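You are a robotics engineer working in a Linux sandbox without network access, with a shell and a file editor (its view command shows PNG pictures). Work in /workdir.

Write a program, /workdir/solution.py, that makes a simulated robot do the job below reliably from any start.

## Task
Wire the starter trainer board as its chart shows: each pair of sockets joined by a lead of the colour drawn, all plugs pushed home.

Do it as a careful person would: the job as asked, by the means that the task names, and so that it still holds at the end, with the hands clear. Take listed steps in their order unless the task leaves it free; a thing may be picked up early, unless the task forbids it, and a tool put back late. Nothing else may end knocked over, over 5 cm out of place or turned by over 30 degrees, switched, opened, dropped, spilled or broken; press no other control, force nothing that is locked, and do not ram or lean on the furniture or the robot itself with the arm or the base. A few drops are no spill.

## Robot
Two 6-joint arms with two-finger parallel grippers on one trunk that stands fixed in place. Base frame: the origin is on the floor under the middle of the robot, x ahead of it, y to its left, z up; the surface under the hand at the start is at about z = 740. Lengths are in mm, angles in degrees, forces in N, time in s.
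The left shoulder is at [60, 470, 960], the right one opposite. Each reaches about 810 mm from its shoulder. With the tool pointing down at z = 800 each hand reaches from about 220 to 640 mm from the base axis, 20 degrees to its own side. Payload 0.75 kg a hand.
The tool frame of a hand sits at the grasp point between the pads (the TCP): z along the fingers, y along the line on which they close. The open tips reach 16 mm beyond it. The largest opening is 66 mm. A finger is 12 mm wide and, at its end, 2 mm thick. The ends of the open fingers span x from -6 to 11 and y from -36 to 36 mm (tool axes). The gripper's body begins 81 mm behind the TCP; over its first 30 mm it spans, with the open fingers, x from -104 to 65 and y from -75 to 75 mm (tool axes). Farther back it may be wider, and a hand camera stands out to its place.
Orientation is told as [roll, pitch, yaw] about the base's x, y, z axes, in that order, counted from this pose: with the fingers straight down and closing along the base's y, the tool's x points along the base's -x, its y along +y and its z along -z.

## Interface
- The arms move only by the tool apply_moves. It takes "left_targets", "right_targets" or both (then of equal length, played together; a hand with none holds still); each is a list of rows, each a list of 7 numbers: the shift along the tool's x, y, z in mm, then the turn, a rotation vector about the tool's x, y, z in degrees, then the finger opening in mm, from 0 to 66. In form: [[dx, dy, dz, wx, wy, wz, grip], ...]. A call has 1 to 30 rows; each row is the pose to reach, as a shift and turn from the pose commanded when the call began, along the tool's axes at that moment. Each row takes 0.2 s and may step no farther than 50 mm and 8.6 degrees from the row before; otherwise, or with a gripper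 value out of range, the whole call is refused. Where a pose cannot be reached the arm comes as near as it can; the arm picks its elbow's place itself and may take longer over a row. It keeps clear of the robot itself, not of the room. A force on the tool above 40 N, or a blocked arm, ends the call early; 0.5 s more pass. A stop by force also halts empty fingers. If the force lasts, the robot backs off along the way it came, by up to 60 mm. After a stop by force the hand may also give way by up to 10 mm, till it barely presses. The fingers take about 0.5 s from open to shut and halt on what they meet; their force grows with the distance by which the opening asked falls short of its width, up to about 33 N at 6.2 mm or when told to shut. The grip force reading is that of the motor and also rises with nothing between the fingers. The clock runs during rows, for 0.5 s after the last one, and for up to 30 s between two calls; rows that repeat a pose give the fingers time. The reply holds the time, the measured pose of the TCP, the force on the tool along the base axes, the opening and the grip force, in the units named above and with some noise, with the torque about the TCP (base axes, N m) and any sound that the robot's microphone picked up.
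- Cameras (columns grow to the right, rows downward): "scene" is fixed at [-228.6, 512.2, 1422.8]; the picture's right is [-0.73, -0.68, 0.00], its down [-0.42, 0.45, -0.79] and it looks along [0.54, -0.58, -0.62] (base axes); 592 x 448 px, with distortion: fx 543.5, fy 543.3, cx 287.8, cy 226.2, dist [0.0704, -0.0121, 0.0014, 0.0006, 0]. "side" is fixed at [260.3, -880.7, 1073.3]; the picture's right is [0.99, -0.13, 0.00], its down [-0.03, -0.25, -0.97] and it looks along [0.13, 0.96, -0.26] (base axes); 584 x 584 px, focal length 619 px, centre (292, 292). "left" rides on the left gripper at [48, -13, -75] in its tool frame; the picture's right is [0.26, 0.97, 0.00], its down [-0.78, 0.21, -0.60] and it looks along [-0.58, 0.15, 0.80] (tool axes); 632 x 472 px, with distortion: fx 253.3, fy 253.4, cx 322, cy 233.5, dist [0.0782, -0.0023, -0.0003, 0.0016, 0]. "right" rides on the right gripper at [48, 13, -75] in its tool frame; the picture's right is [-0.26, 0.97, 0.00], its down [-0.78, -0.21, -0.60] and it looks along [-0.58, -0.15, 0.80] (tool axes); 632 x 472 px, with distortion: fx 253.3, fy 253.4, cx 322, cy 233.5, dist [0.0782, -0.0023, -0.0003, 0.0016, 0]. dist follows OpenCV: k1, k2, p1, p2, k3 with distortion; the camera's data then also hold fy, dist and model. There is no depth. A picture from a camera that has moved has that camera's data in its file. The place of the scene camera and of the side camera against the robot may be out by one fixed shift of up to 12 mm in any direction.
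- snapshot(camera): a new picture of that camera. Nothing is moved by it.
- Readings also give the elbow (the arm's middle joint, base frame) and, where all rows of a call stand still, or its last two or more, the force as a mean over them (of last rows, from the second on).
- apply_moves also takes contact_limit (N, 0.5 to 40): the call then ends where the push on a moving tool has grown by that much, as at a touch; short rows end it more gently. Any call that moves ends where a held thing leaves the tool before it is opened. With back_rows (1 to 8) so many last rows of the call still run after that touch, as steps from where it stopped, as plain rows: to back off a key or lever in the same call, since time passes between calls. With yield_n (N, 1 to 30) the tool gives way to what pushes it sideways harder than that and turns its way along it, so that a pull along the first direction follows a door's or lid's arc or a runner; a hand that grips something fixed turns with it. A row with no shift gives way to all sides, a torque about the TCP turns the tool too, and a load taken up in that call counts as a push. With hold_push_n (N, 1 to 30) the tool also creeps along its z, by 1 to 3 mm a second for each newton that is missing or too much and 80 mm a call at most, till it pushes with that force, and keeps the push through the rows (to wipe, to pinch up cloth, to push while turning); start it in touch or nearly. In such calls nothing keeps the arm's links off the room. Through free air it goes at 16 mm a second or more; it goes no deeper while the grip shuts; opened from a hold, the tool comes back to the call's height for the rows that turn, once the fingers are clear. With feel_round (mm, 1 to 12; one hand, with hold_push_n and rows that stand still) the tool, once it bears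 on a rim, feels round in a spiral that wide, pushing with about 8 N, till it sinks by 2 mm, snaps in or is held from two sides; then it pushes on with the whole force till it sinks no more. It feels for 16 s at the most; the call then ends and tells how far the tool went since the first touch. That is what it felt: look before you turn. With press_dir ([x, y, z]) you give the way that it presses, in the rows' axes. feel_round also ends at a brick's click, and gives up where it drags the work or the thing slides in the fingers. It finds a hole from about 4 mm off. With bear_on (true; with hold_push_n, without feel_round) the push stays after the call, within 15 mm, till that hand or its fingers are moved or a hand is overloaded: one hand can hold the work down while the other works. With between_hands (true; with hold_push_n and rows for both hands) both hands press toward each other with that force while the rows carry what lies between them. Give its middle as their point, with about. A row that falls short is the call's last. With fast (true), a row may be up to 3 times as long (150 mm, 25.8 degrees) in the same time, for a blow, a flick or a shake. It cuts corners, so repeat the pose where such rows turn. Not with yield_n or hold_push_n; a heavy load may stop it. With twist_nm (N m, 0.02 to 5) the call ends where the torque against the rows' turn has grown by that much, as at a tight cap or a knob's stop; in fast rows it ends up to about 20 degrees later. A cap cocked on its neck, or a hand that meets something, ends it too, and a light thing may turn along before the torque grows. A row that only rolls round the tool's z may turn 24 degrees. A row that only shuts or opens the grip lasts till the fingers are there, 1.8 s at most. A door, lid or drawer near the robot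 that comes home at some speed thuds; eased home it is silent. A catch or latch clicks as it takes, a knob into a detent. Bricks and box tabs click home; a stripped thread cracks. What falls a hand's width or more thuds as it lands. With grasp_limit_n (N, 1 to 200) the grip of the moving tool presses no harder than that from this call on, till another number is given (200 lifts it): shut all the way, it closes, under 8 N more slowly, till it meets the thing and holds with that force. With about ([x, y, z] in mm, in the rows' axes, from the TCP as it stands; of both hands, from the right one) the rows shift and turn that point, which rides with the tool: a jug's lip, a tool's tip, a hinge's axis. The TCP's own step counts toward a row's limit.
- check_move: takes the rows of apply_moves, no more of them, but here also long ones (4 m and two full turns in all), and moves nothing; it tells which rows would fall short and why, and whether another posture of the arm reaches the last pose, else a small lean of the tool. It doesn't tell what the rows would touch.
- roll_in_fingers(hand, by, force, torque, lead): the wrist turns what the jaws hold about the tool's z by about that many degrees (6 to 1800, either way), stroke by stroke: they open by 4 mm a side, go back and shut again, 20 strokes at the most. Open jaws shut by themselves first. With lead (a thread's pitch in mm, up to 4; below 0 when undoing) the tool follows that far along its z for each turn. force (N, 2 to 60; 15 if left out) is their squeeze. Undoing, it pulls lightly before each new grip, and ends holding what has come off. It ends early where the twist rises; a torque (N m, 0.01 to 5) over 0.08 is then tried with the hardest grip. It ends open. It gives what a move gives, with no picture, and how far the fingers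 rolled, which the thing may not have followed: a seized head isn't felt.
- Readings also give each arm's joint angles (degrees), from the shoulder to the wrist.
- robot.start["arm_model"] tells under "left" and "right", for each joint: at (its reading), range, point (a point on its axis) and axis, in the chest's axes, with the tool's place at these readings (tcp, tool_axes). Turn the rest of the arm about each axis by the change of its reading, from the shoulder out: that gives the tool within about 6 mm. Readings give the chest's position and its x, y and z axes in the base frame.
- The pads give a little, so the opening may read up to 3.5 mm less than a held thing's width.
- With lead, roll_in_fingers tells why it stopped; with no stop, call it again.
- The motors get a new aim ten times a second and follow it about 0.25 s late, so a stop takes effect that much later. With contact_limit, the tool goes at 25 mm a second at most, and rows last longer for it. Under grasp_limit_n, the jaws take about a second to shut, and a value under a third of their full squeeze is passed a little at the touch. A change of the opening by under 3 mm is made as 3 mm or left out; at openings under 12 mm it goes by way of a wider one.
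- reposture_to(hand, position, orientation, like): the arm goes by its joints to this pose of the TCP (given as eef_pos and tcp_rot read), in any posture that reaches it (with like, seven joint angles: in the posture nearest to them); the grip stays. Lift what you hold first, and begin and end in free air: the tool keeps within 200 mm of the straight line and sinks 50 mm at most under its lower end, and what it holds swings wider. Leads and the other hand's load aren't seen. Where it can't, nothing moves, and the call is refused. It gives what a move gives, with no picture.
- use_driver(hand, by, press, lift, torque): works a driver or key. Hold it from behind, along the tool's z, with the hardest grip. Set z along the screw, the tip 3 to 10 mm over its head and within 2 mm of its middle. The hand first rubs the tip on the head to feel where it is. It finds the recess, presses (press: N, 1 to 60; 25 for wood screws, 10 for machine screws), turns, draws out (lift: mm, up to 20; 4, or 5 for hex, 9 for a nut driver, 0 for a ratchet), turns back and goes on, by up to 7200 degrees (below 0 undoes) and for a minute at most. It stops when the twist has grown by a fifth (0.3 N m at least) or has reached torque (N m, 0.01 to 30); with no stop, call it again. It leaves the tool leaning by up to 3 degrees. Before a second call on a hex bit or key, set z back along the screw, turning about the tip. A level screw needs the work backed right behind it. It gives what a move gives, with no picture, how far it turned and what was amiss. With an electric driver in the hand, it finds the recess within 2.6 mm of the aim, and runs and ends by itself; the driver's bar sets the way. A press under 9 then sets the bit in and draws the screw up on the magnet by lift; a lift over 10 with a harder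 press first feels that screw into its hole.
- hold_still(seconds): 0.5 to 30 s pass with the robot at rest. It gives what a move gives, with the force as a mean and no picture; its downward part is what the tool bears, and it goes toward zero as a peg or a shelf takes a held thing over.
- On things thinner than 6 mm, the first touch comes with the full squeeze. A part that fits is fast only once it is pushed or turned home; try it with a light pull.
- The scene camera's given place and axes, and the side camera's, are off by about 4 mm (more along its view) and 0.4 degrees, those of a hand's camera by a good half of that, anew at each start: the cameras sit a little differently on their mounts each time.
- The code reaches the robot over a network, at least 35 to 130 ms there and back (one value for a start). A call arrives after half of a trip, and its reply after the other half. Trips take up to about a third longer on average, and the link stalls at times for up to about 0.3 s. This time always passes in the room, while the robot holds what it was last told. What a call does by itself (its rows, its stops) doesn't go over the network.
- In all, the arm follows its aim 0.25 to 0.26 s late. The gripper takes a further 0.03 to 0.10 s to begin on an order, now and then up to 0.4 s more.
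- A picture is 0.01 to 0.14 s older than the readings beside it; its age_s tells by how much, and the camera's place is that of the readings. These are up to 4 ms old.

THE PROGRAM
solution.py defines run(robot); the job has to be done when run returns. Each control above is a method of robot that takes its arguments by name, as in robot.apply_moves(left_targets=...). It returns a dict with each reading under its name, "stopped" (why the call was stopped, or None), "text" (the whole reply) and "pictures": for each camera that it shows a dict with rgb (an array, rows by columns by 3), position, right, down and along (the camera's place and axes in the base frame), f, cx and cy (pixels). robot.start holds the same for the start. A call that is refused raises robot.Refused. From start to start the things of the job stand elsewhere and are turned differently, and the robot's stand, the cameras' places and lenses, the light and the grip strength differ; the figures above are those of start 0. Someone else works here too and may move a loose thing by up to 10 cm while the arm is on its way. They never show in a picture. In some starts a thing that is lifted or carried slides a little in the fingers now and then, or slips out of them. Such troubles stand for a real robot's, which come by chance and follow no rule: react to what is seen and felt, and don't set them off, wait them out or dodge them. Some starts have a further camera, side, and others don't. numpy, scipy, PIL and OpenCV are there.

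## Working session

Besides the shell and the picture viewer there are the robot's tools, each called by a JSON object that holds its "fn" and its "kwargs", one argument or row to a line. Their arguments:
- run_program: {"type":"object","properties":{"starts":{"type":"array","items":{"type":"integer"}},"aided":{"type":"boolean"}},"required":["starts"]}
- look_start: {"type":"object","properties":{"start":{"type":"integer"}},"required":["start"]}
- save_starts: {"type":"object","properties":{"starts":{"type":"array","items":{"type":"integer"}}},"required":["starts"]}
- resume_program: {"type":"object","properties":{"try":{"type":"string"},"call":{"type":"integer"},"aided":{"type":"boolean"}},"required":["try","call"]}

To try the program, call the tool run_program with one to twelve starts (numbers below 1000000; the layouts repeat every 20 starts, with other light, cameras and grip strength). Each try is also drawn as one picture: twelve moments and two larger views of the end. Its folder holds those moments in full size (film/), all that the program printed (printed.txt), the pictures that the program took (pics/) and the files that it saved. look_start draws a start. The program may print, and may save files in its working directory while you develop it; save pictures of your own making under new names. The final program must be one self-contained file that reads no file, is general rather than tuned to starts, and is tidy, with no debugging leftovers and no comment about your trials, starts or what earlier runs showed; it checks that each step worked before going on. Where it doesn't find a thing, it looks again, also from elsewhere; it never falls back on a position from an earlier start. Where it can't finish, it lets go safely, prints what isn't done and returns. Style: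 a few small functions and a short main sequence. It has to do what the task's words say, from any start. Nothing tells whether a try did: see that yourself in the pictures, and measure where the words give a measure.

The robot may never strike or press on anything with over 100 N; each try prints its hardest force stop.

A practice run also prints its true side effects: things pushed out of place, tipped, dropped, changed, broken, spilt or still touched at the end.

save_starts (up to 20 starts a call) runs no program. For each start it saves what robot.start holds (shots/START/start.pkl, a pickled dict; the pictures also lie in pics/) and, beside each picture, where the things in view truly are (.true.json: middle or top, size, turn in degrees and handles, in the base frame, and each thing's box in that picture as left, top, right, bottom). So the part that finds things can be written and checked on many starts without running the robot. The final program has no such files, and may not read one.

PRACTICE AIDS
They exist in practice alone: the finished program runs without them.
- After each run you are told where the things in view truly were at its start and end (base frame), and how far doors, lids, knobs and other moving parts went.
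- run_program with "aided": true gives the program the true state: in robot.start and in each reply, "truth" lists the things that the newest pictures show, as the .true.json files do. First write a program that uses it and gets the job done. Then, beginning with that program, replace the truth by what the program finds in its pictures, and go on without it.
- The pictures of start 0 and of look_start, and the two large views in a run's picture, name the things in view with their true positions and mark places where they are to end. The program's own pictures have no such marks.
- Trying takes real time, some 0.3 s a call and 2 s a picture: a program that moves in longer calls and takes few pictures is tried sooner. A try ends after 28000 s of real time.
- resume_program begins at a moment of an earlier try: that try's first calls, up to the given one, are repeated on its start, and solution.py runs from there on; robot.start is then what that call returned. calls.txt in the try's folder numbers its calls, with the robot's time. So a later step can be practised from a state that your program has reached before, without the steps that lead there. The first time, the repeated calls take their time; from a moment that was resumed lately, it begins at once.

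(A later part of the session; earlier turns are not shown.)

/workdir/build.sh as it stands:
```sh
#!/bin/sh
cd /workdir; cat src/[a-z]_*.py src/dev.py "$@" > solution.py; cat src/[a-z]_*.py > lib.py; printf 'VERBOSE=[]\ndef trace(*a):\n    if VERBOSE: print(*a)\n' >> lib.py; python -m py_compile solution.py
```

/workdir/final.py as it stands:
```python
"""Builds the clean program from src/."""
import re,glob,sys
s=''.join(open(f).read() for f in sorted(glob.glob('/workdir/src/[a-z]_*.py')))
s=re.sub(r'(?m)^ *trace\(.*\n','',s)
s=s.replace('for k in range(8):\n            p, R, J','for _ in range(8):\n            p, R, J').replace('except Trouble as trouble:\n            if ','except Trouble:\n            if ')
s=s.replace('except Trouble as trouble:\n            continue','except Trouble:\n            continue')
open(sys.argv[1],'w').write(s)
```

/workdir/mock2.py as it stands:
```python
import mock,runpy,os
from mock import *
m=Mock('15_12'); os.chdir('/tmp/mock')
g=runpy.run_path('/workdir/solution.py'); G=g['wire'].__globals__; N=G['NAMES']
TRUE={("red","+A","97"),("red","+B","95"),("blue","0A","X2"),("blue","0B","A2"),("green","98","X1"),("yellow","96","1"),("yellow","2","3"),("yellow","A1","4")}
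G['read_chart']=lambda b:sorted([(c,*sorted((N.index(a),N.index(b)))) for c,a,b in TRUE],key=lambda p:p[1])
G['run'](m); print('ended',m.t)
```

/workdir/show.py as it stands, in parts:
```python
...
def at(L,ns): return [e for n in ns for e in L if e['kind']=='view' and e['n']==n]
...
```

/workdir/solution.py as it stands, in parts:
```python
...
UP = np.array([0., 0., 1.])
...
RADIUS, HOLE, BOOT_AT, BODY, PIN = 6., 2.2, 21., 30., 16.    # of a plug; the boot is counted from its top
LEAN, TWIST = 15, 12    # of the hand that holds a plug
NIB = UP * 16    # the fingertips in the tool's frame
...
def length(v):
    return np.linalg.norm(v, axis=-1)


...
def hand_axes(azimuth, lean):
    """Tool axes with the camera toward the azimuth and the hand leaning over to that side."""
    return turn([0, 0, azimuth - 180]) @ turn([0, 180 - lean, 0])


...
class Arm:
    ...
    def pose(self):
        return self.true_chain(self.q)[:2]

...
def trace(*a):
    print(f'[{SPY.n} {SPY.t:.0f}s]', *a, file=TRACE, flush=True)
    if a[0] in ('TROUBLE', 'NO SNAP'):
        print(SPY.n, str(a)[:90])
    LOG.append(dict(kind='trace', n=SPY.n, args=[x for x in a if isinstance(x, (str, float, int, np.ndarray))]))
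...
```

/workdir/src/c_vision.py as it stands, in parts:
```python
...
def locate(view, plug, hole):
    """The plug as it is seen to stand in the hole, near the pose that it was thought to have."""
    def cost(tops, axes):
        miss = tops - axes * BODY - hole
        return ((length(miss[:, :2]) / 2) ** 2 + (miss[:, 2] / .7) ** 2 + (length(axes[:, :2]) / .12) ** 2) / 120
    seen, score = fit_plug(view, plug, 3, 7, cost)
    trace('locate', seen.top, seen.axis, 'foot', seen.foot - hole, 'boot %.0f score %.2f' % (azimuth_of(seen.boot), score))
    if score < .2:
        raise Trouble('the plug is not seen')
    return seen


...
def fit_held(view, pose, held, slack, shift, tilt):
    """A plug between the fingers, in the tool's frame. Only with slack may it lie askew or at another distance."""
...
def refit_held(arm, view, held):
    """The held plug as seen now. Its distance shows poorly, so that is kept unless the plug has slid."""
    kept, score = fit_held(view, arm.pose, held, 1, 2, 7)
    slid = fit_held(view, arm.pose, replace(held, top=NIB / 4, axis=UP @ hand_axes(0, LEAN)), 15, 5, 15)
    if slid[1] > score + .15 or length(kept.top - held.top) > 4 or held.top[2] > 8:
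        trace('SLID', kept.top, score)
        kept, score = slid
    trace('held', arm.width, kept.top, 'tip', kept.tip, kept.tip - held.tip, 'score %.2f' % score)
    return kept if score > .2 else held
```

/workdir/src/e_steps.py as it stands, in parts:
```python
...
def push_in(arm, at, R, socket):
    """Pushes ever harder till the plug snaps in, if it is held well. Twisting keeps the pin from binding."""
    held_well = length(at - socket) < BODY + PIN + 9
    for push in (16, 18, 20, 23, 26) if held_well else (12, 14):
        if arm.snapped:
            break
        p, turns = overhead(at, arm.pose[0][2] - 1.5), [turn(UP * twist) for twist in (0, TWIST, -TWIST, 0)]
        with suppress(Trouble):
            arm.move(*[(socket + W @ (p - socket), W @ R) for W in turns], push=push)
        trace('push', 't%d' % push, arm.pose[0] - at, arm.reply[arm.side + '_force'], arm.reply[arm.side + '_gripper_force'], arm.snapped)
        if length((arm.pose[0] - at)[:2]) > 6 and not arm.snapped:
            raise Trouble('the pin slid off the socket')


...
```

```bash
cd /workdir && awk '/==== 97 /,/==== \+A/' runs/048_start619/trace.txt | cut -c1-170 | head -32; awk '/==== 98 /,/check/' runs/048_start619/trace.txt | cut -c1-170 | head -26;  awk '/==== 98 /,/check/' runs/048_start622/trace.txt | cut -c1-170 | head -30; python catch.py 48 | tail -20
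```

```text
[387 556s] ==== 97 left red
[389 560s] locate [223.63 217.53 792.11] [-0.01 -0.    1.  ] foot [ 1.22 -0.28  0.11] boot 90 score 0.71
[390 560s] check left hand would fall short: row 3 (row 3: the arm would meet the robot's body; short by 8.0 mm and 0.0 degrees; another posture of the arm reaches the la
[391 560s] offset -60
[393 564s] locate [223.2  217.07 792.13] [-0.   -0.02  1.  ] foot [ 0.54 -0.31  0.14] boot 90 score 0.55
[396 568s] settle 2 [-0.73 -0.34  0.58]
[397 570s] closed 10.4 [-0.53 -0.44  0.58]
[399 572s] held 10.4 [0.9  0.27 0.4 ] tip [13.94  0.68 44.51] [ 0.9   0.68 -0.22] score 0.38
[399 572s] lifted 22 [ 0.52 -1.05 23.41] [-2.0, 1.1, -7.7] [ 1.73 -0.73  7.38]
[400 574s] pulled 0 [ 0.62 21.83 30.49] [5.5, -6.7, -6.7]
[403 581s] held 10.4 [1.21 0.5  0.62] tip [14.13  0.62 44.77] [ 0.19 -0.06  0.25] score 0.57
[403 581s] ring [0.01 0.24 0.  ]
[408 586s] settle 4 [-0.23  0.3  -0.05]
[410 589s] hop 0 ring 0 pushed [-1.17  0.42 -1.01]
[412 590s] held 10.4 [0.9  0.41 0.45] tip [15.53  0.61 44.06] [ 1.4  -0.01 -0.7 ] score 0.54
[412 590s] ring [-0.85  0.62  0.  ]
[414 593s] settle 1 [-0.38  0.16 -3.45]
[416 595s] hop 0 ring 0 pushed [-0.27 -0.97 -0.78]
[418 596s] held 10.4 [0.63 0.41 0.31] tip [16.62  0.5  43.44] [ 1.08 -0.11 -0.62] score 0.54
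[418 596s] ring [-0.17  0.1   0.  ]
[427 606s] settle 7 [-0.33 -1.13  0.33]
[429 608s] hop 0 ring 0 pushed [-2.45  3.35 -0.58]
[431 610s] held 10.4 [0.6  0.38 0.33] tip [16.62  0.61 43.46] [0.   0.11 0.02] score 0.56
[431 610s] ring [-0.25  0.22  0.  ]
[432 612s] settle 0 [ 0.15  0.58 -0.19]
[434 614s] hop 0 ring 0 pushed [ 0.12  1.12 -6.25]
[435 615s] push t12 [ -0.1    2.78 -11.09] [-2.9, 6.2, 13.6] 33.1 False
[436 618s] push t16 [ -0.14   2.73 -12.97] [12.7, -15.1, 7.9] 33.0 False
[437 620s] push t18 [  0.01   2.71 -15.6 ] [15.5, -20.9, 8.5] 33.0 True
[437 620s] SNAP
[440 624s] rose 28.347963745397124 [-0.7, 2.6, -6.3] [ 0.13 -0.12 28.35]
[443 628s] locate [376.88  15.24 808.11] [-0.01  0.02  1.  ] foot [0.08 0.01 0.12] boot 90 score 0.57
[706 993s] ==== 98 left green
[708 996s] locate [476.57 219.31 792.05] [-0.03  0.05  1.  ] foot [ 0.71 -0.09  0.1 ] boot 90 score 0.88
[709 996s] offset 45
[711 1002s] locate [476.1  220.03 791.56] [-0.02  0.05  1.  ] foot [ 0.05  0.69 -0.4 ] boot 168 score 0.70
[713 1005s] settle 1 [ 0.26 -0.89 -3.68]
[714 1006s] closed 10.4 [ 0.31 -0.97 -3.71]
[716 1008s] held 10.4 [-1.22  0.98 -3.72] tip [10.7   0.53 40.7 ] [-0.1   0.53 -0.13] score 0.53
[716 1008s] lifted 22 [-1.18 -0.67 20.96] [-2.2, 1.3, -6.7] [-0.79 -1.88  5.15]
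[717 1010s] pulled 0 [-21.34   6.25  28.49] [10.2, -7.8, -4.5]
[720 1017s] held 10.4 [-1.83  0.79 -4.13] tip [12.61  0.21 39.54] [ 1.91 -0.31 -1.16] score 0.58
[720 1017s] ring [-0.04 -0.03  0.  ]
[729 1027s] settle 7 [ 1.61 -0.82 -2.21]
[731 1029s] hop 0 ring 0 pushed [ 0.9  -1.84 -0.86]
[733 1031s] held 10.4 [-1.81  0.74 -4.07] tip [12.53  0.22 39.63] [-0.08  0.    0.09] score 0.58
[733 1031s] ring [-0.21 -0.14  0.  ]
[735 1034s] settle 1 [-0.51 -0.22  3.08]
[737 1036s] hop 0 ring 0 pushed [-1.27  0.78 -0.89]
[739 1038s] held 10.4 [-1.87  0.7  -4.1 ] tip [12.58  0.27 39.57] [ 0.06  0.05 -0.06] score 0.59
[739 1038s] ring [0.02 0.02 0.  ]
[740 1039s] settle 0 [-0.43  0.3  -0.99]
[742 1041s] hop 0 ring 0 pushed [-2.09  0.29 -0.98]
[744 1043s] held 10.4 [-1.97  0.73 -4.14] tip [12.78  0.36 39.43] [ 0.2   0.09 -0.15] score 0.58
[744 1043s] ring [-0.39 -0.12  0.  ]
[752 1052s] settle 7 [-0.21  0.32 -3.98]
[754 1054s] hop 0 ring 0 pushed [ 0.15  1.18 -8.77]
[755 1055s] push t12 [  0.66   2.   -12.56] [-6.0, 10.6, 15.4] 32.7 False
[640 860s] ==== 98 left green
[642 863s] locate [479.35 219.75 792.04] [-0.02  0.03  1.  ] foot [0.47 0.35 0.06] boot 90 score 0.86
[643 863s] offset 45
[645 868s] locate [479.77 220.62 791.76] [-0.04  0.04  1.  ] foot [ 1.37  0.88 -0.2 ] boot 168 score 0.68
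[646 870s] settle 0 [-0.36 -0.44  1.  ]
[647 871s] closed 10.4 [-0.56 -0.75  0.6 ]
[649 873s] held 10.4 [-0.3   0.83  0.98] tip [11.76  0.35 45.36] [0.43 0.35 0.17] score 0.50
[649 873s] lifted 22 [-0.4   0.08 21.11] [-1.2, 2.3, -6.4] [ 0.09 -1.07  4.87]
[650 875s] pulled 0 [-22.2    6.35  28.56] [10.7, -8.2, -4.6]
[653 882s] held 10.4 [-1.1   0.62  0.5 ] tip [13.77 -0.35 44.02] [ 2.01 -0.69 -1.34] score 0.57
[653 882s] ring [ 0.22 -0.19  0.  ]
[656 885s] settle 2 [ 0.53 -0.25 -2.01]
[658 887s] hop 0 ring 0 pushed [-0.82  1.61 -6.17]
[659 888s] push t12 [-0.96  1.69 -8.84] [-6.7, 9.3, 15.0] 32.9 False
[660 891s] push t16 [ -0.53   1.29 -10.63] [13.4, -17.8, 9.2] 33.0 False
[661 893s] push t18 [ -0.76   0.98 -12.33] [15.3, -19.9, 9.6] 32.9 False
[662 896s] push t20 [ -0.55   0.97 -13.54] [12.4, -15.3, 14.1] 32.6 False
[663 898s] push t23 [ -0.46   1.62 -15.12] [14.1, -18.9, 14.6] 32.8 False
[664 901s] push t26 [ -0.29   1.84 -16.81] [16.1, -21.2, 15.9] 33.1 False
[664 901s] NO SNAP
[667 905s] rose 25.82905860046469 [-0.4, 1.6, -7.2] [-1.63  0.17 25.83]
[672 916s] locate [373.26 -16.02 809.05] [-0.21 -0.14  0.97] foot [0.21 0.97 0.06] boot 91 score 0.55
[675 919s] settle 2 [-0.11  0.47 -5.96]
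[677 921s] press 6 [-0.49 -0.3   1.63] [-0.7, 0.0, 14.0] False
[678 922s] press 6 [-0.49 -0.29  1.64] [-9.9, -16.0, 11.8] False
[679 922s] press 12 [-1.11 -2.1  -1.57] [8.1, 11.7, 21.8] True
[680 924s] press 16 [-0.89 -1.3  -1.36] [-7.3, -10.3, 22.6] True
[681 924s] press 20 [-0.79 -1.2  -1.36] [-3.8, -4.9, 27.5] True
[708 962s] check [np.float64(0.77), np.float64(0.6), np.float64(0.7), np.float64(0.68), np.float64(0.59), np.float64(0.7), np.float64(0.68), np.float64(0.76), np.float64(
048_start617 95 -45 1.2 23.7 45.0 -6.1
048_start615 0A -45 1.4 30.4 45.1 -6.8
048_start618 0B 60 -1.0 26.9 45.3 -5.7
deepest
048_start621 A2 90 -13.4 15.4 60.4 -7.0
048_start604 0B 60 -7.6 17.4 53.5 -5.7
048_start621 95 -45 -5.0 18.0 51.5 -6.2
048_start621 0B 60 -4.5 19.4 54.5 -5.8
048_start618 95 -45 -4.2 19.6 51.0 -6.1
048_start615 97 -45 -4.2 20.0 52.7 -6.0
048_start615 95 -45 -5.4 20.0 52.7 -6.7
048_start621 97 -60 -3.9 20.9 52.2 -7.1
048_start615 96 -45 -4.5 21.1 50.4 -6.3
048_start620 97 -60 -3.1 21.7 49.4 -6.2
048_start604 96 -45 -1.4 22.2 48.7 -6.6
048_start604 95 -45 -5.2 22.2 49.9 -6.2
048_start622 96 -45 -2.8 22.2 49.5 -6.5
048_start619 95 -45 -1.1 22.3 48.4 -6.6
048_start621 +B -120 -3.6 22.3 52.0 -5.7
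048_start621 98 45 -3.7 22.5 50.8 -5.1
```

View /workdir/runs/048_start615/film.png

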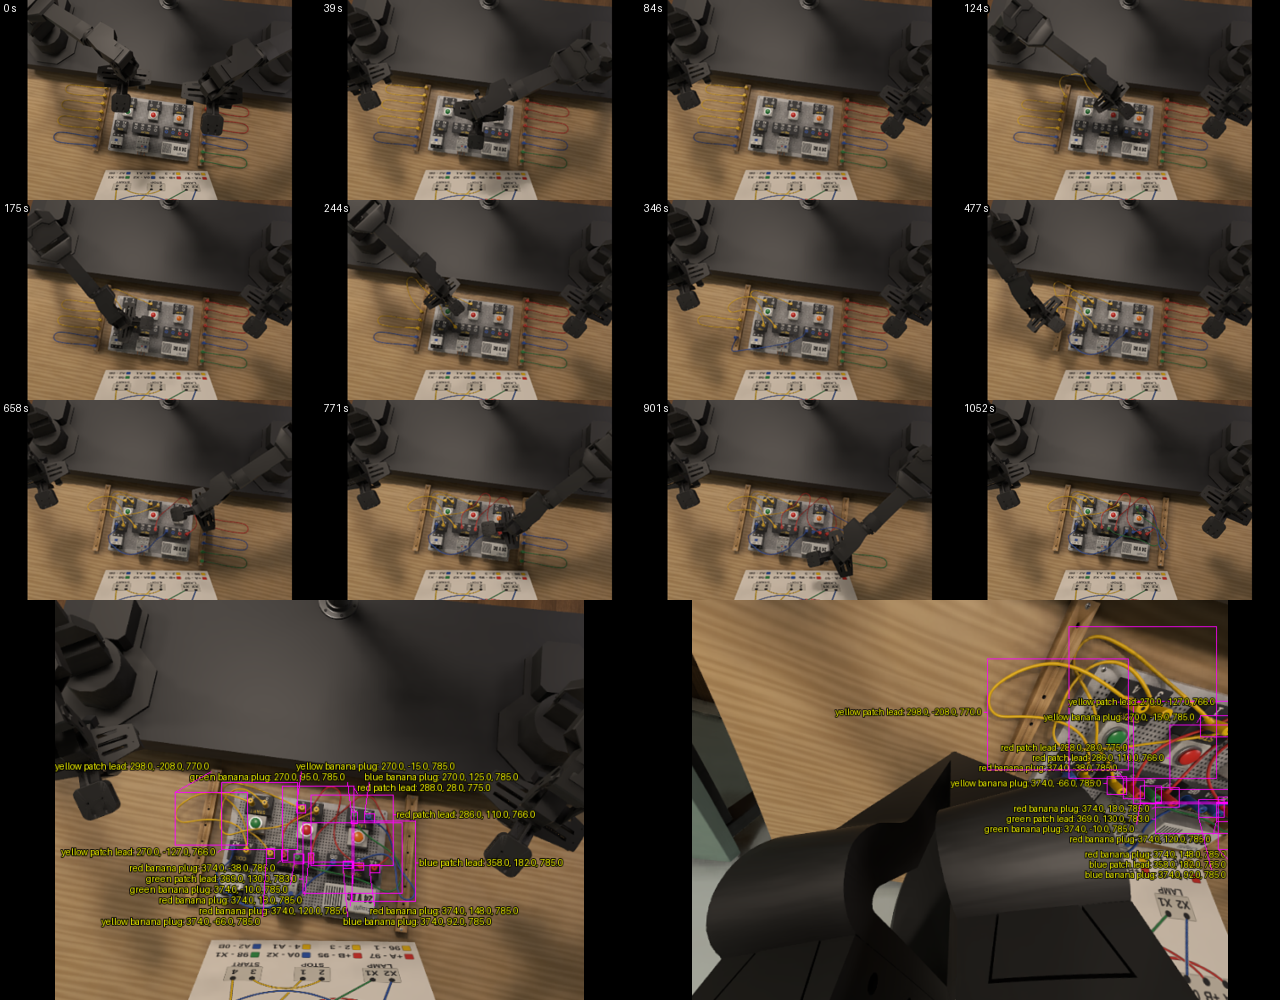

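```bash
cd /workdir && cat catch.py; awk '/==== A2 /,/==== 3/' runs/048_start621/trace.txt | cut -c1-170; python catch.py 39 35 30 | sed -n '/deepest/,+6p'; python catch.py 48 | head -12
```

```text
import pickle,glob,sys,numpy as np
np.set_printoptions(precision=1,suppress=True,linewidth=200)
rows=[]
for f in sorted(f for r in sys.argv[1:] for f in glob.glob(f'runs/{int(r):03d}_*/log.pkl')):
    L=pickle.load(open(f,'rb')); name=None
    offs=[];cur=None
    for l in open(f.replace('log.pkl','trace.txt')):
        if '====' in l: cur=l.split()[3]
        if '] offset' in l: offs.append((cur,l.split()[-1]))
    offs=dict(offs)
    for k,e in enumerate(L):
        if e['kind']=='trace' and e['args'][0]=='====': name=e['args'][1]
        if e['kind']=='trace' and e['args'][0] in('SNAP','NO SNAP'):
            prev=[m for m in L[:k] if m['kind']=='move'][-1]; nxt=[m for m in L[k:k+9] if m['kind']=='move'][:5]
            i=[m['tag'] for m in nxt].index('rise'); o,r=nxt[i-1],nxt[i]
            rows.append((f[5:17],name,offs.get(name),round(prev['pose'][0][2]-808,1),round(o['pose'][0][2]-808,1),round(r['pose'][0][2]-o['pose'][0][2],1),r['force'][2]))
A=np.array([r[3:] for r in rows]); print(len(A),'depth after shove, depth opened, rise, Fz')
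for q in (0,1,10,50,90,99): print(q,np.percentile(A,q,axis=0))
print('least rise')
for r in sorted(rows,key=lambda r:r[5])[:6]: print(*r)
print('deepest')
for r in sorted(rows,key=lambda r:r[4])[:16]: print(*r)
[251 362s] ==== A2 right blue
[255 369s] locate [ 440.43 -223.01  792.04] [-0.02 -0.02  1.  ] foot [ 2.72 -2.53  0.06] boot -90 score 0.81
[256 369s] offset 90
[258 372s] locate [ 440.49 -223.71  791.27] [ 0.05 -0.13  0.99] foot [ 0.48  0.15 -0.41] boot -15 score 0.58
[259 374s] settle 0 [-0.5  -0.31  0.68]
[260 375s] closed 10.5 [-0.18  0.19  0.98]
[262 377s] held 10.7 [ 0.81 -0.72  0.91] tip [ 9.6  -0.99 46.06] [-3.08 -0.99  0.86] score 0.39
[262 377s] lifted 22 [ 0.94 -4.56 14.08] [3.1, 1.6, -15.2] [ 1.02  0.13 -1.51]
[264 379s] held 10.7 [ 0.77 -0.73  0.91] tip [ 9.14 -0.68 46.15] [-0.47  0.31  0.09] score 0.40
[264 379s] lifted 28 [ 1.53 -7.79 17.9 ] [10.7, 0.8, -17.5] [ 1.43 -2.76  2.39]
[265 381s] pulled 0 [ 22.5  -10.69  32.9 ] [-10.0, -3.3, 1.8]
[268 385s] held 10.5 [ 0.95 -0.4   1.14] tip [10.43  0.63 46.14] [ 1.3   1.31 -0.01] score 0.54
[268 385s] ring [-0.25 -0.26  0.  ]
[270 388s] settle 1 [-0.48 -0.04 -1.25]
[272 390s] hop 0 ring 0 pushed [-0.89 -0.61 -4.14]
[273 391s] push t12 [-0.98 -1.58 -9.42] [-1.1, 0.7, 12.6] 30.6 False
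[274 394s] push t16 [ -0.88  -1.3  -13.32] [-2.1, -2.0, 14.4] 31.0 False
[275 397s] push t18 [ -0.56  -1.12 -15.91] [-3.6, -3.4, 18.7] 30.9 False
[276 399s] push t20 [ -0.56  -1.54 -19.71] [-1.7, -1.5, 17.8] 31.2 False
[277 402s] push t23 [ -0.86  -2.24 -25.7 ] [-1.4, -1.2, 18.4] 31.2 False
[278 404s] push t26 [ -1.17  -3.77 -30.69] [-0.2, -0.3, 22.4] 30.7 True
[278 404s] SNAP
[281 409s] rose 28.75495121988604 [0.1, -0.8, -7.2] [ 0.65 -1.34 28.75]
[284 412s] locate [ 376.   -144.34  807.9 ] [ 0.   -0.03  1.  ] foot [-0.61  0.24 -0.09] boot -90 score 0.49
[285 414s] settle 0 [ 0.13  0.26 -0.74]
[287 416s] press 6 [-0.2  -0.05 -0.83] [1.6, 2.3, 15.3] True
[288 417s] press 6 [-0.1   0.15 -0.83] [-8.5, -7.8, 12.2] True
[289 418s] press 12 [ 0.2   0.44 -0.94] [-1.0, 0.2, 21.7] True
[290 419s] press 16 [-0.4   0.05 -1.03] [-5.6, -6.1, 18.8] True
[291 420s] press 20 [-0.2   0.25 -1.13] [0.1, 0.1, 32.9] True
[294 425s] ==== 3 right yellow
deepest
030_start535 +B -120 -11.8 -12.2 29.3 -5.8
030_start530 0B 90 -10.9 -11.6 23.5 -7.0
030_start533 A2 90 -10.2 -11.2 31.5 -7.1
030_start532 0B 90 -10.2 -10.2 21.9 -6.7
030_start530 A2 120 -9.5 -9.9 29.9 -7.3
030_start532 A2 90 -9.1 -9.6 29.5 -7.7
128 depth after shove, depth opened, rise, Fz
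0 [-13.4  15.4  41.8  -8.6]
1 [-7.  17.6 43.9 -8.3]
10 [-4.  22.3 46.2 -7.6]
50 [-1.5 26.2 48.7 -6.6]
90 [ 0.4 29.9 51.6 -5.7]
99 [ 1.9 31.6 54.2 -4.1]
least rise
048_start615 0B 60 3.1 25.4 41.8 -6.0
048_start617 X2 45 1.6 31.7 43.7 -6.8
048_start615 2 -45 -0.3 28.2 44.3 -6.6
048_start617 95 -45 1.2 23.7 45.0 -6.1
```

```bash
cd /workdir && mkdir -p old/b48 && cp src/[a-e]_*.py old/b48/ && python - <<'E'
p='src/e_steps.py'; s=open(p).read()
s=s.replace('''    """Pushes ever harder till the plug snaps in, if it is held well. Twisting keeps the pin from binding."""
    held_well = length(at - socket) < BODY + PIN + 9
    for push in (16, 18, 20, 23, 26) if held_well else (12, 14):
        if arm.snapped:
''','''    """Pushes ever harder till the plug snaps in or slides in the fingers. Twisting keeps the pin from binding."""
    held_by_its_end = length(at - socket) > BODY + PIN + 9
    for push in (12, 14) if held_by_its_end else (16, 18, 20, 23, 26):
        if arm.snapped or arm.pose[0][2] < at[2] - PIN - 5:
''')
open(p,'w').write(s)
p='src/c_vision.py'; s=open(p).read()
a=s.index("    kept, score = fit_held(view, arm.pose, held, 1, 2, 7)"); b=s.index("    trace('held'")
s=s[:a]+'''    seen, score = fit_held(view, arm.pose, held, slack=1, shift=2, tilt=7)
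    guess = replace(held, top=NIB / 4, axis=UP @ hand_axes(0, LEAN))
    slid, slid_score = fit_held(view, arm.pose, guess, slack=15, shift=5, tilt=15)
    if slid_score > score + .15 or length(seen.top - held.top) > 4 or held.top[2] > 8:
        trace('SLID', seen.top, score)
        seen, score = slid, slid_score
'''+s[b:].replace('kept.','seen.').replace('return kept','return seen')
open(p,'w').write(s)
E
./build.sh && python t7.py | head -3 | cut -c1-60; python final.py solution.py && awk 'length>120' solution.py; wc -l solution.py; python -m pyflakes solution.py 2>&1 | head; grep -n "trace(\|open(\|print(" solution.py; sed -n '/^def fit_held/,$p' solution.py
```

```text
pictures 0 views 106
931 solution.py
python3.13: No module named pyflakes
916:            print(f'Not done: the {plug.colour} plug for socket {NAMES[end]}; {trouble}.')
919:        print(f'Not done: no plug is seen in socket {NAMES[end]}.')
928:        print(f'Not done: {trouble}.')
def fit_held(view, pose, held, slack, shift, tilt):
    """A plug between the fingers, in the tool's frame. Only with slack may it lie askew or at another distance."""
    (p, R), plug = pose, held.moved(*pose)

    def cost(tops, axes):
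        aside, askew, swung = (tops - p) @ R[:, 1], axes @ R[:, 1], length(axes - plug.axis)
        farther = length(tops - view.pos) - length(plug.top - view.pos)
        return (aside ** 2 + (swung / .2) ** 2 + (askew / .03 / slack) ** 2 + (farther / .3 / slack) ** 2) / 120
    seen, score = fit_plug(view, plug, shift, tilt, cost)
    return seen.relative(p, R), score


def refit_held(arm, view, held):
    """The held plug as seen now. Its distance shows poorly, so that is kept unless the plug has slid."""
    seen, score = fit_held(view, arm.pose, held, slack=1, shift=2, tilt=7)
    guess = replace(held, top=NIB / 4, axis=UP @ hand_axes(0, LEAN))
    slid, slid_score = fit_held(view, arm.pose, guess, slack=15, shift=5, tilt=15)
    if slid_score > score + .15 or length(seen.top - held.top) > 4 or held.top[2] > 8:
        seen, score = slid, slid_score
    return seen if score > .2 else held


# ---------------------------------------------------------------- the bench

SURVEY = [([330, 40, 990], 180, -15), ([300, 60, 920], 180, 15), ([340, 90, 910], 235, 0),
          ([300, 100, 930], 135, -5), ([290, 170, 900], 100, 15), ([380, 20, 880], 120, 15),
          ([350, 210, 900], 60, 15), ([420, 220, 960], 100, -15), ([300, 220, 960], 100, -15)]
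READING = [([390, 0, 950], 180, 68), ([380, 80, 950], 180, 74), ([400, -60, 950], 180, 62), ([340, 0, 960], 180, 72)]
CHECKING = [([330, 40, 980], 180, -15), ([320, 120, 940], 130, -15), ([390, 110, 940], 100, -15),
            ([370, 40, 930], 130, 0), ([290, 30, 940], 160, -10)]


class Bench:
    """The two arms and what they have seen of the board."""

    def __init__(self, robot):
        self.arms = [Arm(robot, 'right'), Arm(robot, 'left')]
        self.busy = self.arms[1]
        self.board = None    # x, y and turn
        self.sights = []    # (arm, view, sockets, their pixels)

    def beside_board(self, points):
        """Points given from the board's middle and along its edges, in the base frame."""
        return points @ turn(UP * self.board[2]).T + [*self.board[:2], 0]

    @property
    def sockets(self):
        return self.beside_board(LAYOUT + UP * SOCKET_Z)

    def use(self, arm):
        """Parks the other arm."""
        if self.busy is not arm:
            self.busy.park()
        self.busy = arm
        return arm

    def calibrate(self):
        """Finds the board's pose and the arms' errors that best explain where the sockets were seen."""
        def misses(x):
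            self.board, self.arms[0].errors, self.arms[1].errors = x[:3], x[3:18], x[18:]
            sockets = self.sockets
            seen = [(arm.camera(view).pixels(sockets[i]) - uv).ravel() for arm, view, i, uv in self.sights]
            return np.concatenate(seen + [arm.errors / arm.ERROR_SPREAD / 4 for arm in self.arms])
        start = np.concatenate([self.board] + [arm.errors for arm in self.arms])
        fit = least_squares(misses, start, loss='soft_l1', f_scale=.5, max_nfev=12)
        misses(fit.x)

    def find_board(self, view):
        """The sockets in the view, found by their pattern."""
        rings = find_rings(view, np.array([330, 0, SOCKET_Z]), 230, 2)
        i, j = match_layout(rings, LAYOUT)
        if len(i) < 9:
            return {}
        if self.board is None:
            gain, middle = np.polyfit(LAYOUT[i, :2] @ [1, 1j], rings[j, :2] @ [1, 1j], 1)
            self.board = np.array([middle.real, middle.imag, np.angle(gain, deg=True)])
        return dict(zip(i, rings[j]))

    def sight(self, arm, view):
        """Calibrates with the sockets in one more view."""
        known = sum(sight[0] is arm for sight in self.sights)
        seen = self.find_board(view) if known < 2 else {}
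        if known and not seen:
            near = [i for i, socket in enumerate(self.sockets) if view.sees(socket) and length(socket - view.pos) < 330]
            seen = {i: ring for i in near for ring in find_rings(view, self.sockets[i], 6)[:1]}
        if len(seen) >= 3:
            self.sights.append((arm, view, list(seen), view.pixels(list(seen.values()))))
            self.calibrate()

    def survey(self, arm, shift):
        """Looks at the board and at the rack on the arm's side from several stances."""
        views = []
        for p, azimuth, lean in SURVEY:
            views.append(self.use(arm).look_from(p + shift, azimuth, lean, grip=66))
            self.sight(arm, views[-1])
        return views


def find_leads(bench, arm, views):
    """The leads in the rack on the arm's side of the board as (arm, near plug, far plug), from near to far."""
    X, Y = np.meshgrid(np.arange(-150., 180, 2), np.arange(180., 270, 2) * arm.sign)
    tops = bench.beside_board(np.stack([X, Y, RACKED_TOP_Z + 0 * X], -1))
    views, leads = [arm.camera(view) for view in views], []
    for colour in COLOURS:
        score = presence(views, colour, tops.reshape(-1, 3)).reshape(X.shape)
        found = tops[(score == ndimage.maximum_filter(score, 15)) & (score > .3)]
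        plugs = [Plug(colour, top, UP, heading(90 * arm.sign)) for top in sorted(found, key=lambda top: top[0])]
        leads += [(arm, near, far) for near, far in zip(plugs[::2], plugs[1::2]) if length(near.top - far.top) < 50]
    return leads


def read_chart(bench):
    """The chart's wiring as (colour, socket, socket)."""
    joined = np.zeros((len(COLOURS), len(NAMES), len(NAMES)))
    for arm in bench.arms[::-1]:
        for stance in READING:
            joined = np.maximum(joined, trace_chart(bench.use(arm).look_from(*stance, grip=0)))
            pairs = chart_pairs(joined)
            if 2 * len(pairs) == len(NAMES):
                return pairs
    raise Trouble('the chart cannot be read')


def find_kit(bench):
    """Finds the board and the leads, calibrating the arms on the way."""
    for shift in np.array([[0, 0, 0], [25, 25, 0], [-15, 10, 25]]):
        views = {arm: bench.survey(arm, shift) for arm in bench.arms}
        if all(sum(sight[0] is arm for sight in bench.sights) >= 4 for arm in bench.arms):
            leads = [lead for arm in bench.arms for lead in find_leads(bench, arm, views[arm])]
            if 2 * len(leads) >= len(NAMES):
                return leads
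    raise Trouble('the board or a lead is not found')


def plan(pairs, leads):
    """The plugs to move, in order, as (arm, plug, socket). A lead's ends are so chosen that its loop is not twisted."""
    moves = []
    for colour, *ends in pairs:
        side, fitting = LAYOUT[ends, 1].mean(), [lead for lead in leads if lead[1].colour == colour]
        if not fitting:
            raise Trouble(f'a {colour} lead is missing')
        lead = min(fitting, key=lambda lead: (lead[0].sign * side < 0, lead[1].top[0]))
        leads = [other for other in leads if other is not lead]
        arm, *plugs = lead
        ways = heading(CORD_WAYS[ends])
        first, second = LAYOUT[ends] + 60 * ways
        if np.cross(ways.sum(0), first - second)[2] * arm.sign < 0:
            plugs.reverse()
        moves += [(arm, plug, end) for plug, end in zip(plugs, ends)]
    return moves


# ---------------------------------------------------------------- the steps

def grasps(arm, plug, socket, way):
    """Azimuths of the hand at the rack and at the socket that bring the cord round to that way, the easiest first."""
    boots = np.array([unwound(azimuth_of(plug.boot), 90 * arm.sign), unwound(way, 120 * arm.sign)])
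    offsets = np.array([-120, -90, -60, -45, 45, 60, 90, 120]) * arm.sign
    margin = np.array([-10, 0, -3])
    for offset in sorted(offsets, key=lambda o: np.abs(boots + o - 110 * arm.sign).max() + abs(abs(o) - 75) / 2):
        here, there = (overhead(plug.top), boots[0] + offset, LEAN), (overhead(socket), boots[1] + offset, LEAN)
        pick = [(plug.top + margin, hand_axes(*here[1:])), (here[0], hand_axes(*here[1:]))]
        push = [(socket + UP * BODY + margin, hand_axes(there[1] + twist, LEAN)) for twist in (TWIST, -TWIST)]
        if arm.reaches(*route(arm.stance, here), *pick, *route(here, there), *push):
            yield here[1], there[1]


def take(arm, plug, socket, way, attempt):
    """Grips the plug in its rack. Gives it as seen, and the hand's azimuths here and at the socket."""
    azimuth = (110 + 25 * attempt) * arm.sign
    arm.go(overhead(plug.top) - heading(azimuth) * 25, azimuth, -10, grip=24)
    view = arm.look()
    seen = locate(view, plug, plug.foot)
    seen.boot = find_boot(view, seen)
    choices = list(islice(grasps(arm, seen, socket, way), attempt + 1))
    if not choices:
        raise Trouble('no grasp is in reach')
    here, there = choices[attempt % len(choices)]
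    R = hand_axes(here, LEAN)
    arm.go(overhead(seen.top), here, LEAN, (seen.top + seen.axis * 30, swing(UP, seen.axis) @ R))
    seen = locate(arm.look(), seen, plug.foot)
    arm.settle((seen.top, swing(UP, seen.axis) @ R), 1)
    arm.set_grip(0)
    if not arm.holds:
        raise Trouble('the fingers missed the plug')
    return seen, here, there


def in_fingers(arm, plug):
    """The plug just gripped, in the tool's frame."""
    held = plug.relative(*arm.pose)
    return replace(held, top=held.top * [1, 0, 1], axis=unit(held.axis * [1, 0, 1]))


def pull_out(arm, plug, held):
    """Lifts till the pin is seen clear, then steps toward the cord, which frees a cord hooked round the rack."""
    p, R = arm.pose
    for lift in range(22, 50, 6):
        arm.move((p + unit(UP + plug.axis) * lift, R), speed=7)
        held = refit_held(arm, arm.look(), held)
        if held.moved(*arm.pose).tip[2] > plug.foot[2] + 1:
            arm.move((p + plug.axis * (lift + 8) + plug.boot * 22, R), speed=7)
            return held
    raise Trouble('the plug does not come out')


def upright(held, R):
    """The tool axes nearest to R in which the held plug is upright."""
    return swing(R @ held.axis, UP) @ R


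def sinks(arm, held, at, R, mouth):
    """Lowers the pin onto the mouth of a hole; whether it goes in under a light push and under a firmer one."""
    p, R_now = arm.pose
    arm.move((overhead(p, at[2] - 2), R_now), speed=4)
    arm.move((overhead(p, at[2] - 3), R_now), push=8)
    if held.moved(*arm.pose).tip[2] > mouth[2] - 3.5:
        return False
    with suppress(Trouble):
        arm.move(*[(overhead(at, arm.pose[0][2] - 1.5), R)] * 2, push=12)
    return 6 < mouth[2] - held.moved(*arm.pose).tip[2] < PIN + 5 and length((arm.pose[0] - at)[:2]) < 4.5


def enter(arm, held, R, hole):
    """Sets the pin into the hole, looking before each try. Gives the tool's pose with the tip at the hole's mouth."""
    for nudge in [0, 0, *heading([180, 270, 90, 0, 225, 135, 315, 45]) * 1.5]:
        view = arm.look()
        if not arm.holds:
            raise Trouble('the plug slipped out')
        held = refit_held(arm, view, held)
        mouth = find_hole(view, hole)
        R = upright(held, R)
        at = mouth + nudge - R @ held.tip
        arm.settle((at + UP * 4, R), .6, held.tip)
        arm.snapped = False
        if sinks(arm, held, at, R, mouth) or arm.snapped:
            return at, R
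        arm.fly((at + UP * 12, R), speed=6)
    raise Trouble('the pin does not go in')


def set_in(arm, held, azimuth, hole):
    """Carries the held plug to the hole and sets its pin in. A second try goes higher, to free a caught cord."""
    R = upright(held, hand_axes(azimuth, LEAN))
    hover = hole + UP * 15 - R @ held.tip
    for height in (CARRY_Z, CARRY_Z + 70):
        try:
            if arm.pose[0][2] < height - 20:
                arm.rise(height)
            arm.go(overhead(hole, height), azimuth, LEAN, (hover, R))
            if length(arm.pose[0] - hover) > 20:
                raise Trouble('the cord holds the hand back')
            return enter(arm, held, R, hole)
        except Trouble:
            if not arm.holds or height > CARRY_Z:
                raise


def push_in(arm, at, R, socket):
    """Pushes ever harder till the plug snaps in or slides in the fingers. Twisting keeps the pin from binding."""
    held_by_its_end = length(at - socket) > BODY + PIN + 9
    for push in (12, 14) if held_by_its_end else (16, 18, 20, 23, 26):
        if arm.snapped or arm.pose[0][2] < at[2] - PIN - 5:
            break
        p, turns = overhead(at, arm.pose[0][2] - 1.5), [turn(UP * twist) for twist in (0, TWIST, -TWIST, 0)]
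        with suppress(Trouble):
            arm.move(*[(socket + W @ (p - socket), W @ R) for W in turns], push=push)
        if length((arm.pose[0] - at)[:2]) > 6 and not arm.snapped:
            raise Trouble('the pin slid off the socket')


def press_top(arm, plug, azimuth):
    """Presses with shut fingertips on a plug that stands in its socket: firmly, and harder till it has snapped in."""
    def shove(push):
        arm.move((overhead(at, arm.pose[0][2] - 1.5), R), push=push)
    R = hand_axes(azimuth, 0)
    arm.go(overhead(plug.top), azimuth, 0, (plug.top + UP * 22 - R @ NIB, R), grip=0)
    at = locate(arm.look(), plug, plug.foot).top - R @ NIB
    arm.settle((at + UP * 9, R), .8, NIB)
    arm.move((at + UP * 2, R), speed=4)
    for push in (6, 6, 12, 16, 20, 24, 28, 31):
        shove(push)
        if arm.pose[0][2] < at[2] - 14:
            break
        if arm.snapped and push >= 16:
            return shove(np.clip(push, 20, 24))
    raise Trouble('the fingertips do not get the plug in')


def press_home(bench, plug, socket, snapped):
    """Has the nearer arm press the plug all the way home."""
    arm = bench.use(bench.arms[int(socket[1] > 0)])
    arm.snapped = snapped
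    for azimuth in (130, 100, 70):
        top = socket + UP * (BODY if arm.snapped else BODY + 2)
        try:
            return press_top(arm, replace(plug, top=top), azimuth * arm.sign)
        except Trouble:
            continue
        finally:
            arm.rise(CARRY_Z)
    raise Trouble('it is not in its socket, or does not go home')


def put_back(arm, held, azimuth, hole):
    """Sets the held plug all the way into its hole in the rack."""
    at, R = set_in(arm, held, azimuth, hole)
    arm.move((at - UP * PIN, R), speed=3, push=8)


def connect(bench, arm, plug, end):
    """Brings the plug from its rack into the socket. If that fails it goes back, to be taken another way."""
    socket, way = bench.sockets[end], CORD_WAYS[end] + bench.board[2]
    for attempt in range(4):
        held, arm.snapped = None, False
        try:
            seen, here, there = take(bench.use(arm), plug, socket, way, attempt)
            held = in_fingers(arm, seen)
            held = pull_out(arm, seen, held)
            push_in(arm, *set_in(arm, held, there, socket), socket)
            arm.let_go(heading(way))
            break
        except Trouble:
            if held and arm.holds:
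                put_back(arm, held, here, seen.foot)
            arm.let_go()
    press_home(bench, plug, socket, arm.snapped)


def unseen(bench, moves):
    """The sockets in which no plug of the right colour is seen to stand."""
    views = [bench.use(arm).look_from(*stance, grip=0) for arm in bench.arms[::-1] for stance in CHECKING]
    tops = bench.sockets + UP * BODY
    return [end for _, plug, end in moves if presence(views, plug.colour, tops[[end]]) < .2]


def wire(bench):
    """Finds the kit, reads the chart, brings each plug home and looks the board over."""
    leads = find_kit(bench)
    moves = plan(read_chart(bench), leads)
    for arm, plug, end in moves:
        try:
            connect(bench, arm, plug, end)
        except Trouble as trouble:
            print(f'Not done: the {plug.colour} plug for socket {NAMES[end]}; {trouble}.')
            bench.busy.let_go()
    for end in unseen(bench, moves):
        print(f'Not done: no plug is seen in socket {NAMES[end]}.')


def run(robot):
    bench = Bench(robot)
    try:
        wire(bench)
        bench.busy.park()
    except (Trouble, robot.Refused) as trouble:
        print(f'Not done: {trouble}.')
        with suppress(Trouble, robot.Refused):
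            bench.busy.let_go()
            bench.busy.park()Traceback (most recent call last):
  File "/workdir/t7.py", line 6, in <module>
    L=load(r); W=whites(L); e=at(L,[n])[0]
                 ~~~~~~^^^
  File "/workdir/show.py", line 40, in whites
    return {s: white_of(view_of(next(e for e in L if e['kind']=='view' and e['side']==s))) for s in {e['side'] for e in L if e['kind']=='view'}}
                        ~~~~~~~^^^^^^^^^^^^^^^^^^^^^^^^^^^^^^^^^^^^^^^^^^^^^^^^^^^^^^^^^^
  File "/workdir/show.py", line 16, in view_of
    v.rgb=cv2.imread(e['file'])[:,:,::-1].copy(); return v
                     ~^^^^^^^^
KeyError: 'file'
```

```bash
cd /workdir && timeout 500 python mock2.py 2>&1 | tail -5
```

```text
    m=Mock('15_12'); os.chdir('/tmp/mock')
  File "/workdir/mock.py", line 10, in __init__
    j=json.load(open(e['file'][:-4]+'.json')); s.pics.append((e['side'],e['file'],j.get('camera',j)))
                     ~^^^^^^^^
KeyError: 'file'
```

```bash
cd /workdir && cp solution.py clean49.py && python -c "import solution"
```

```text
(no output)
```

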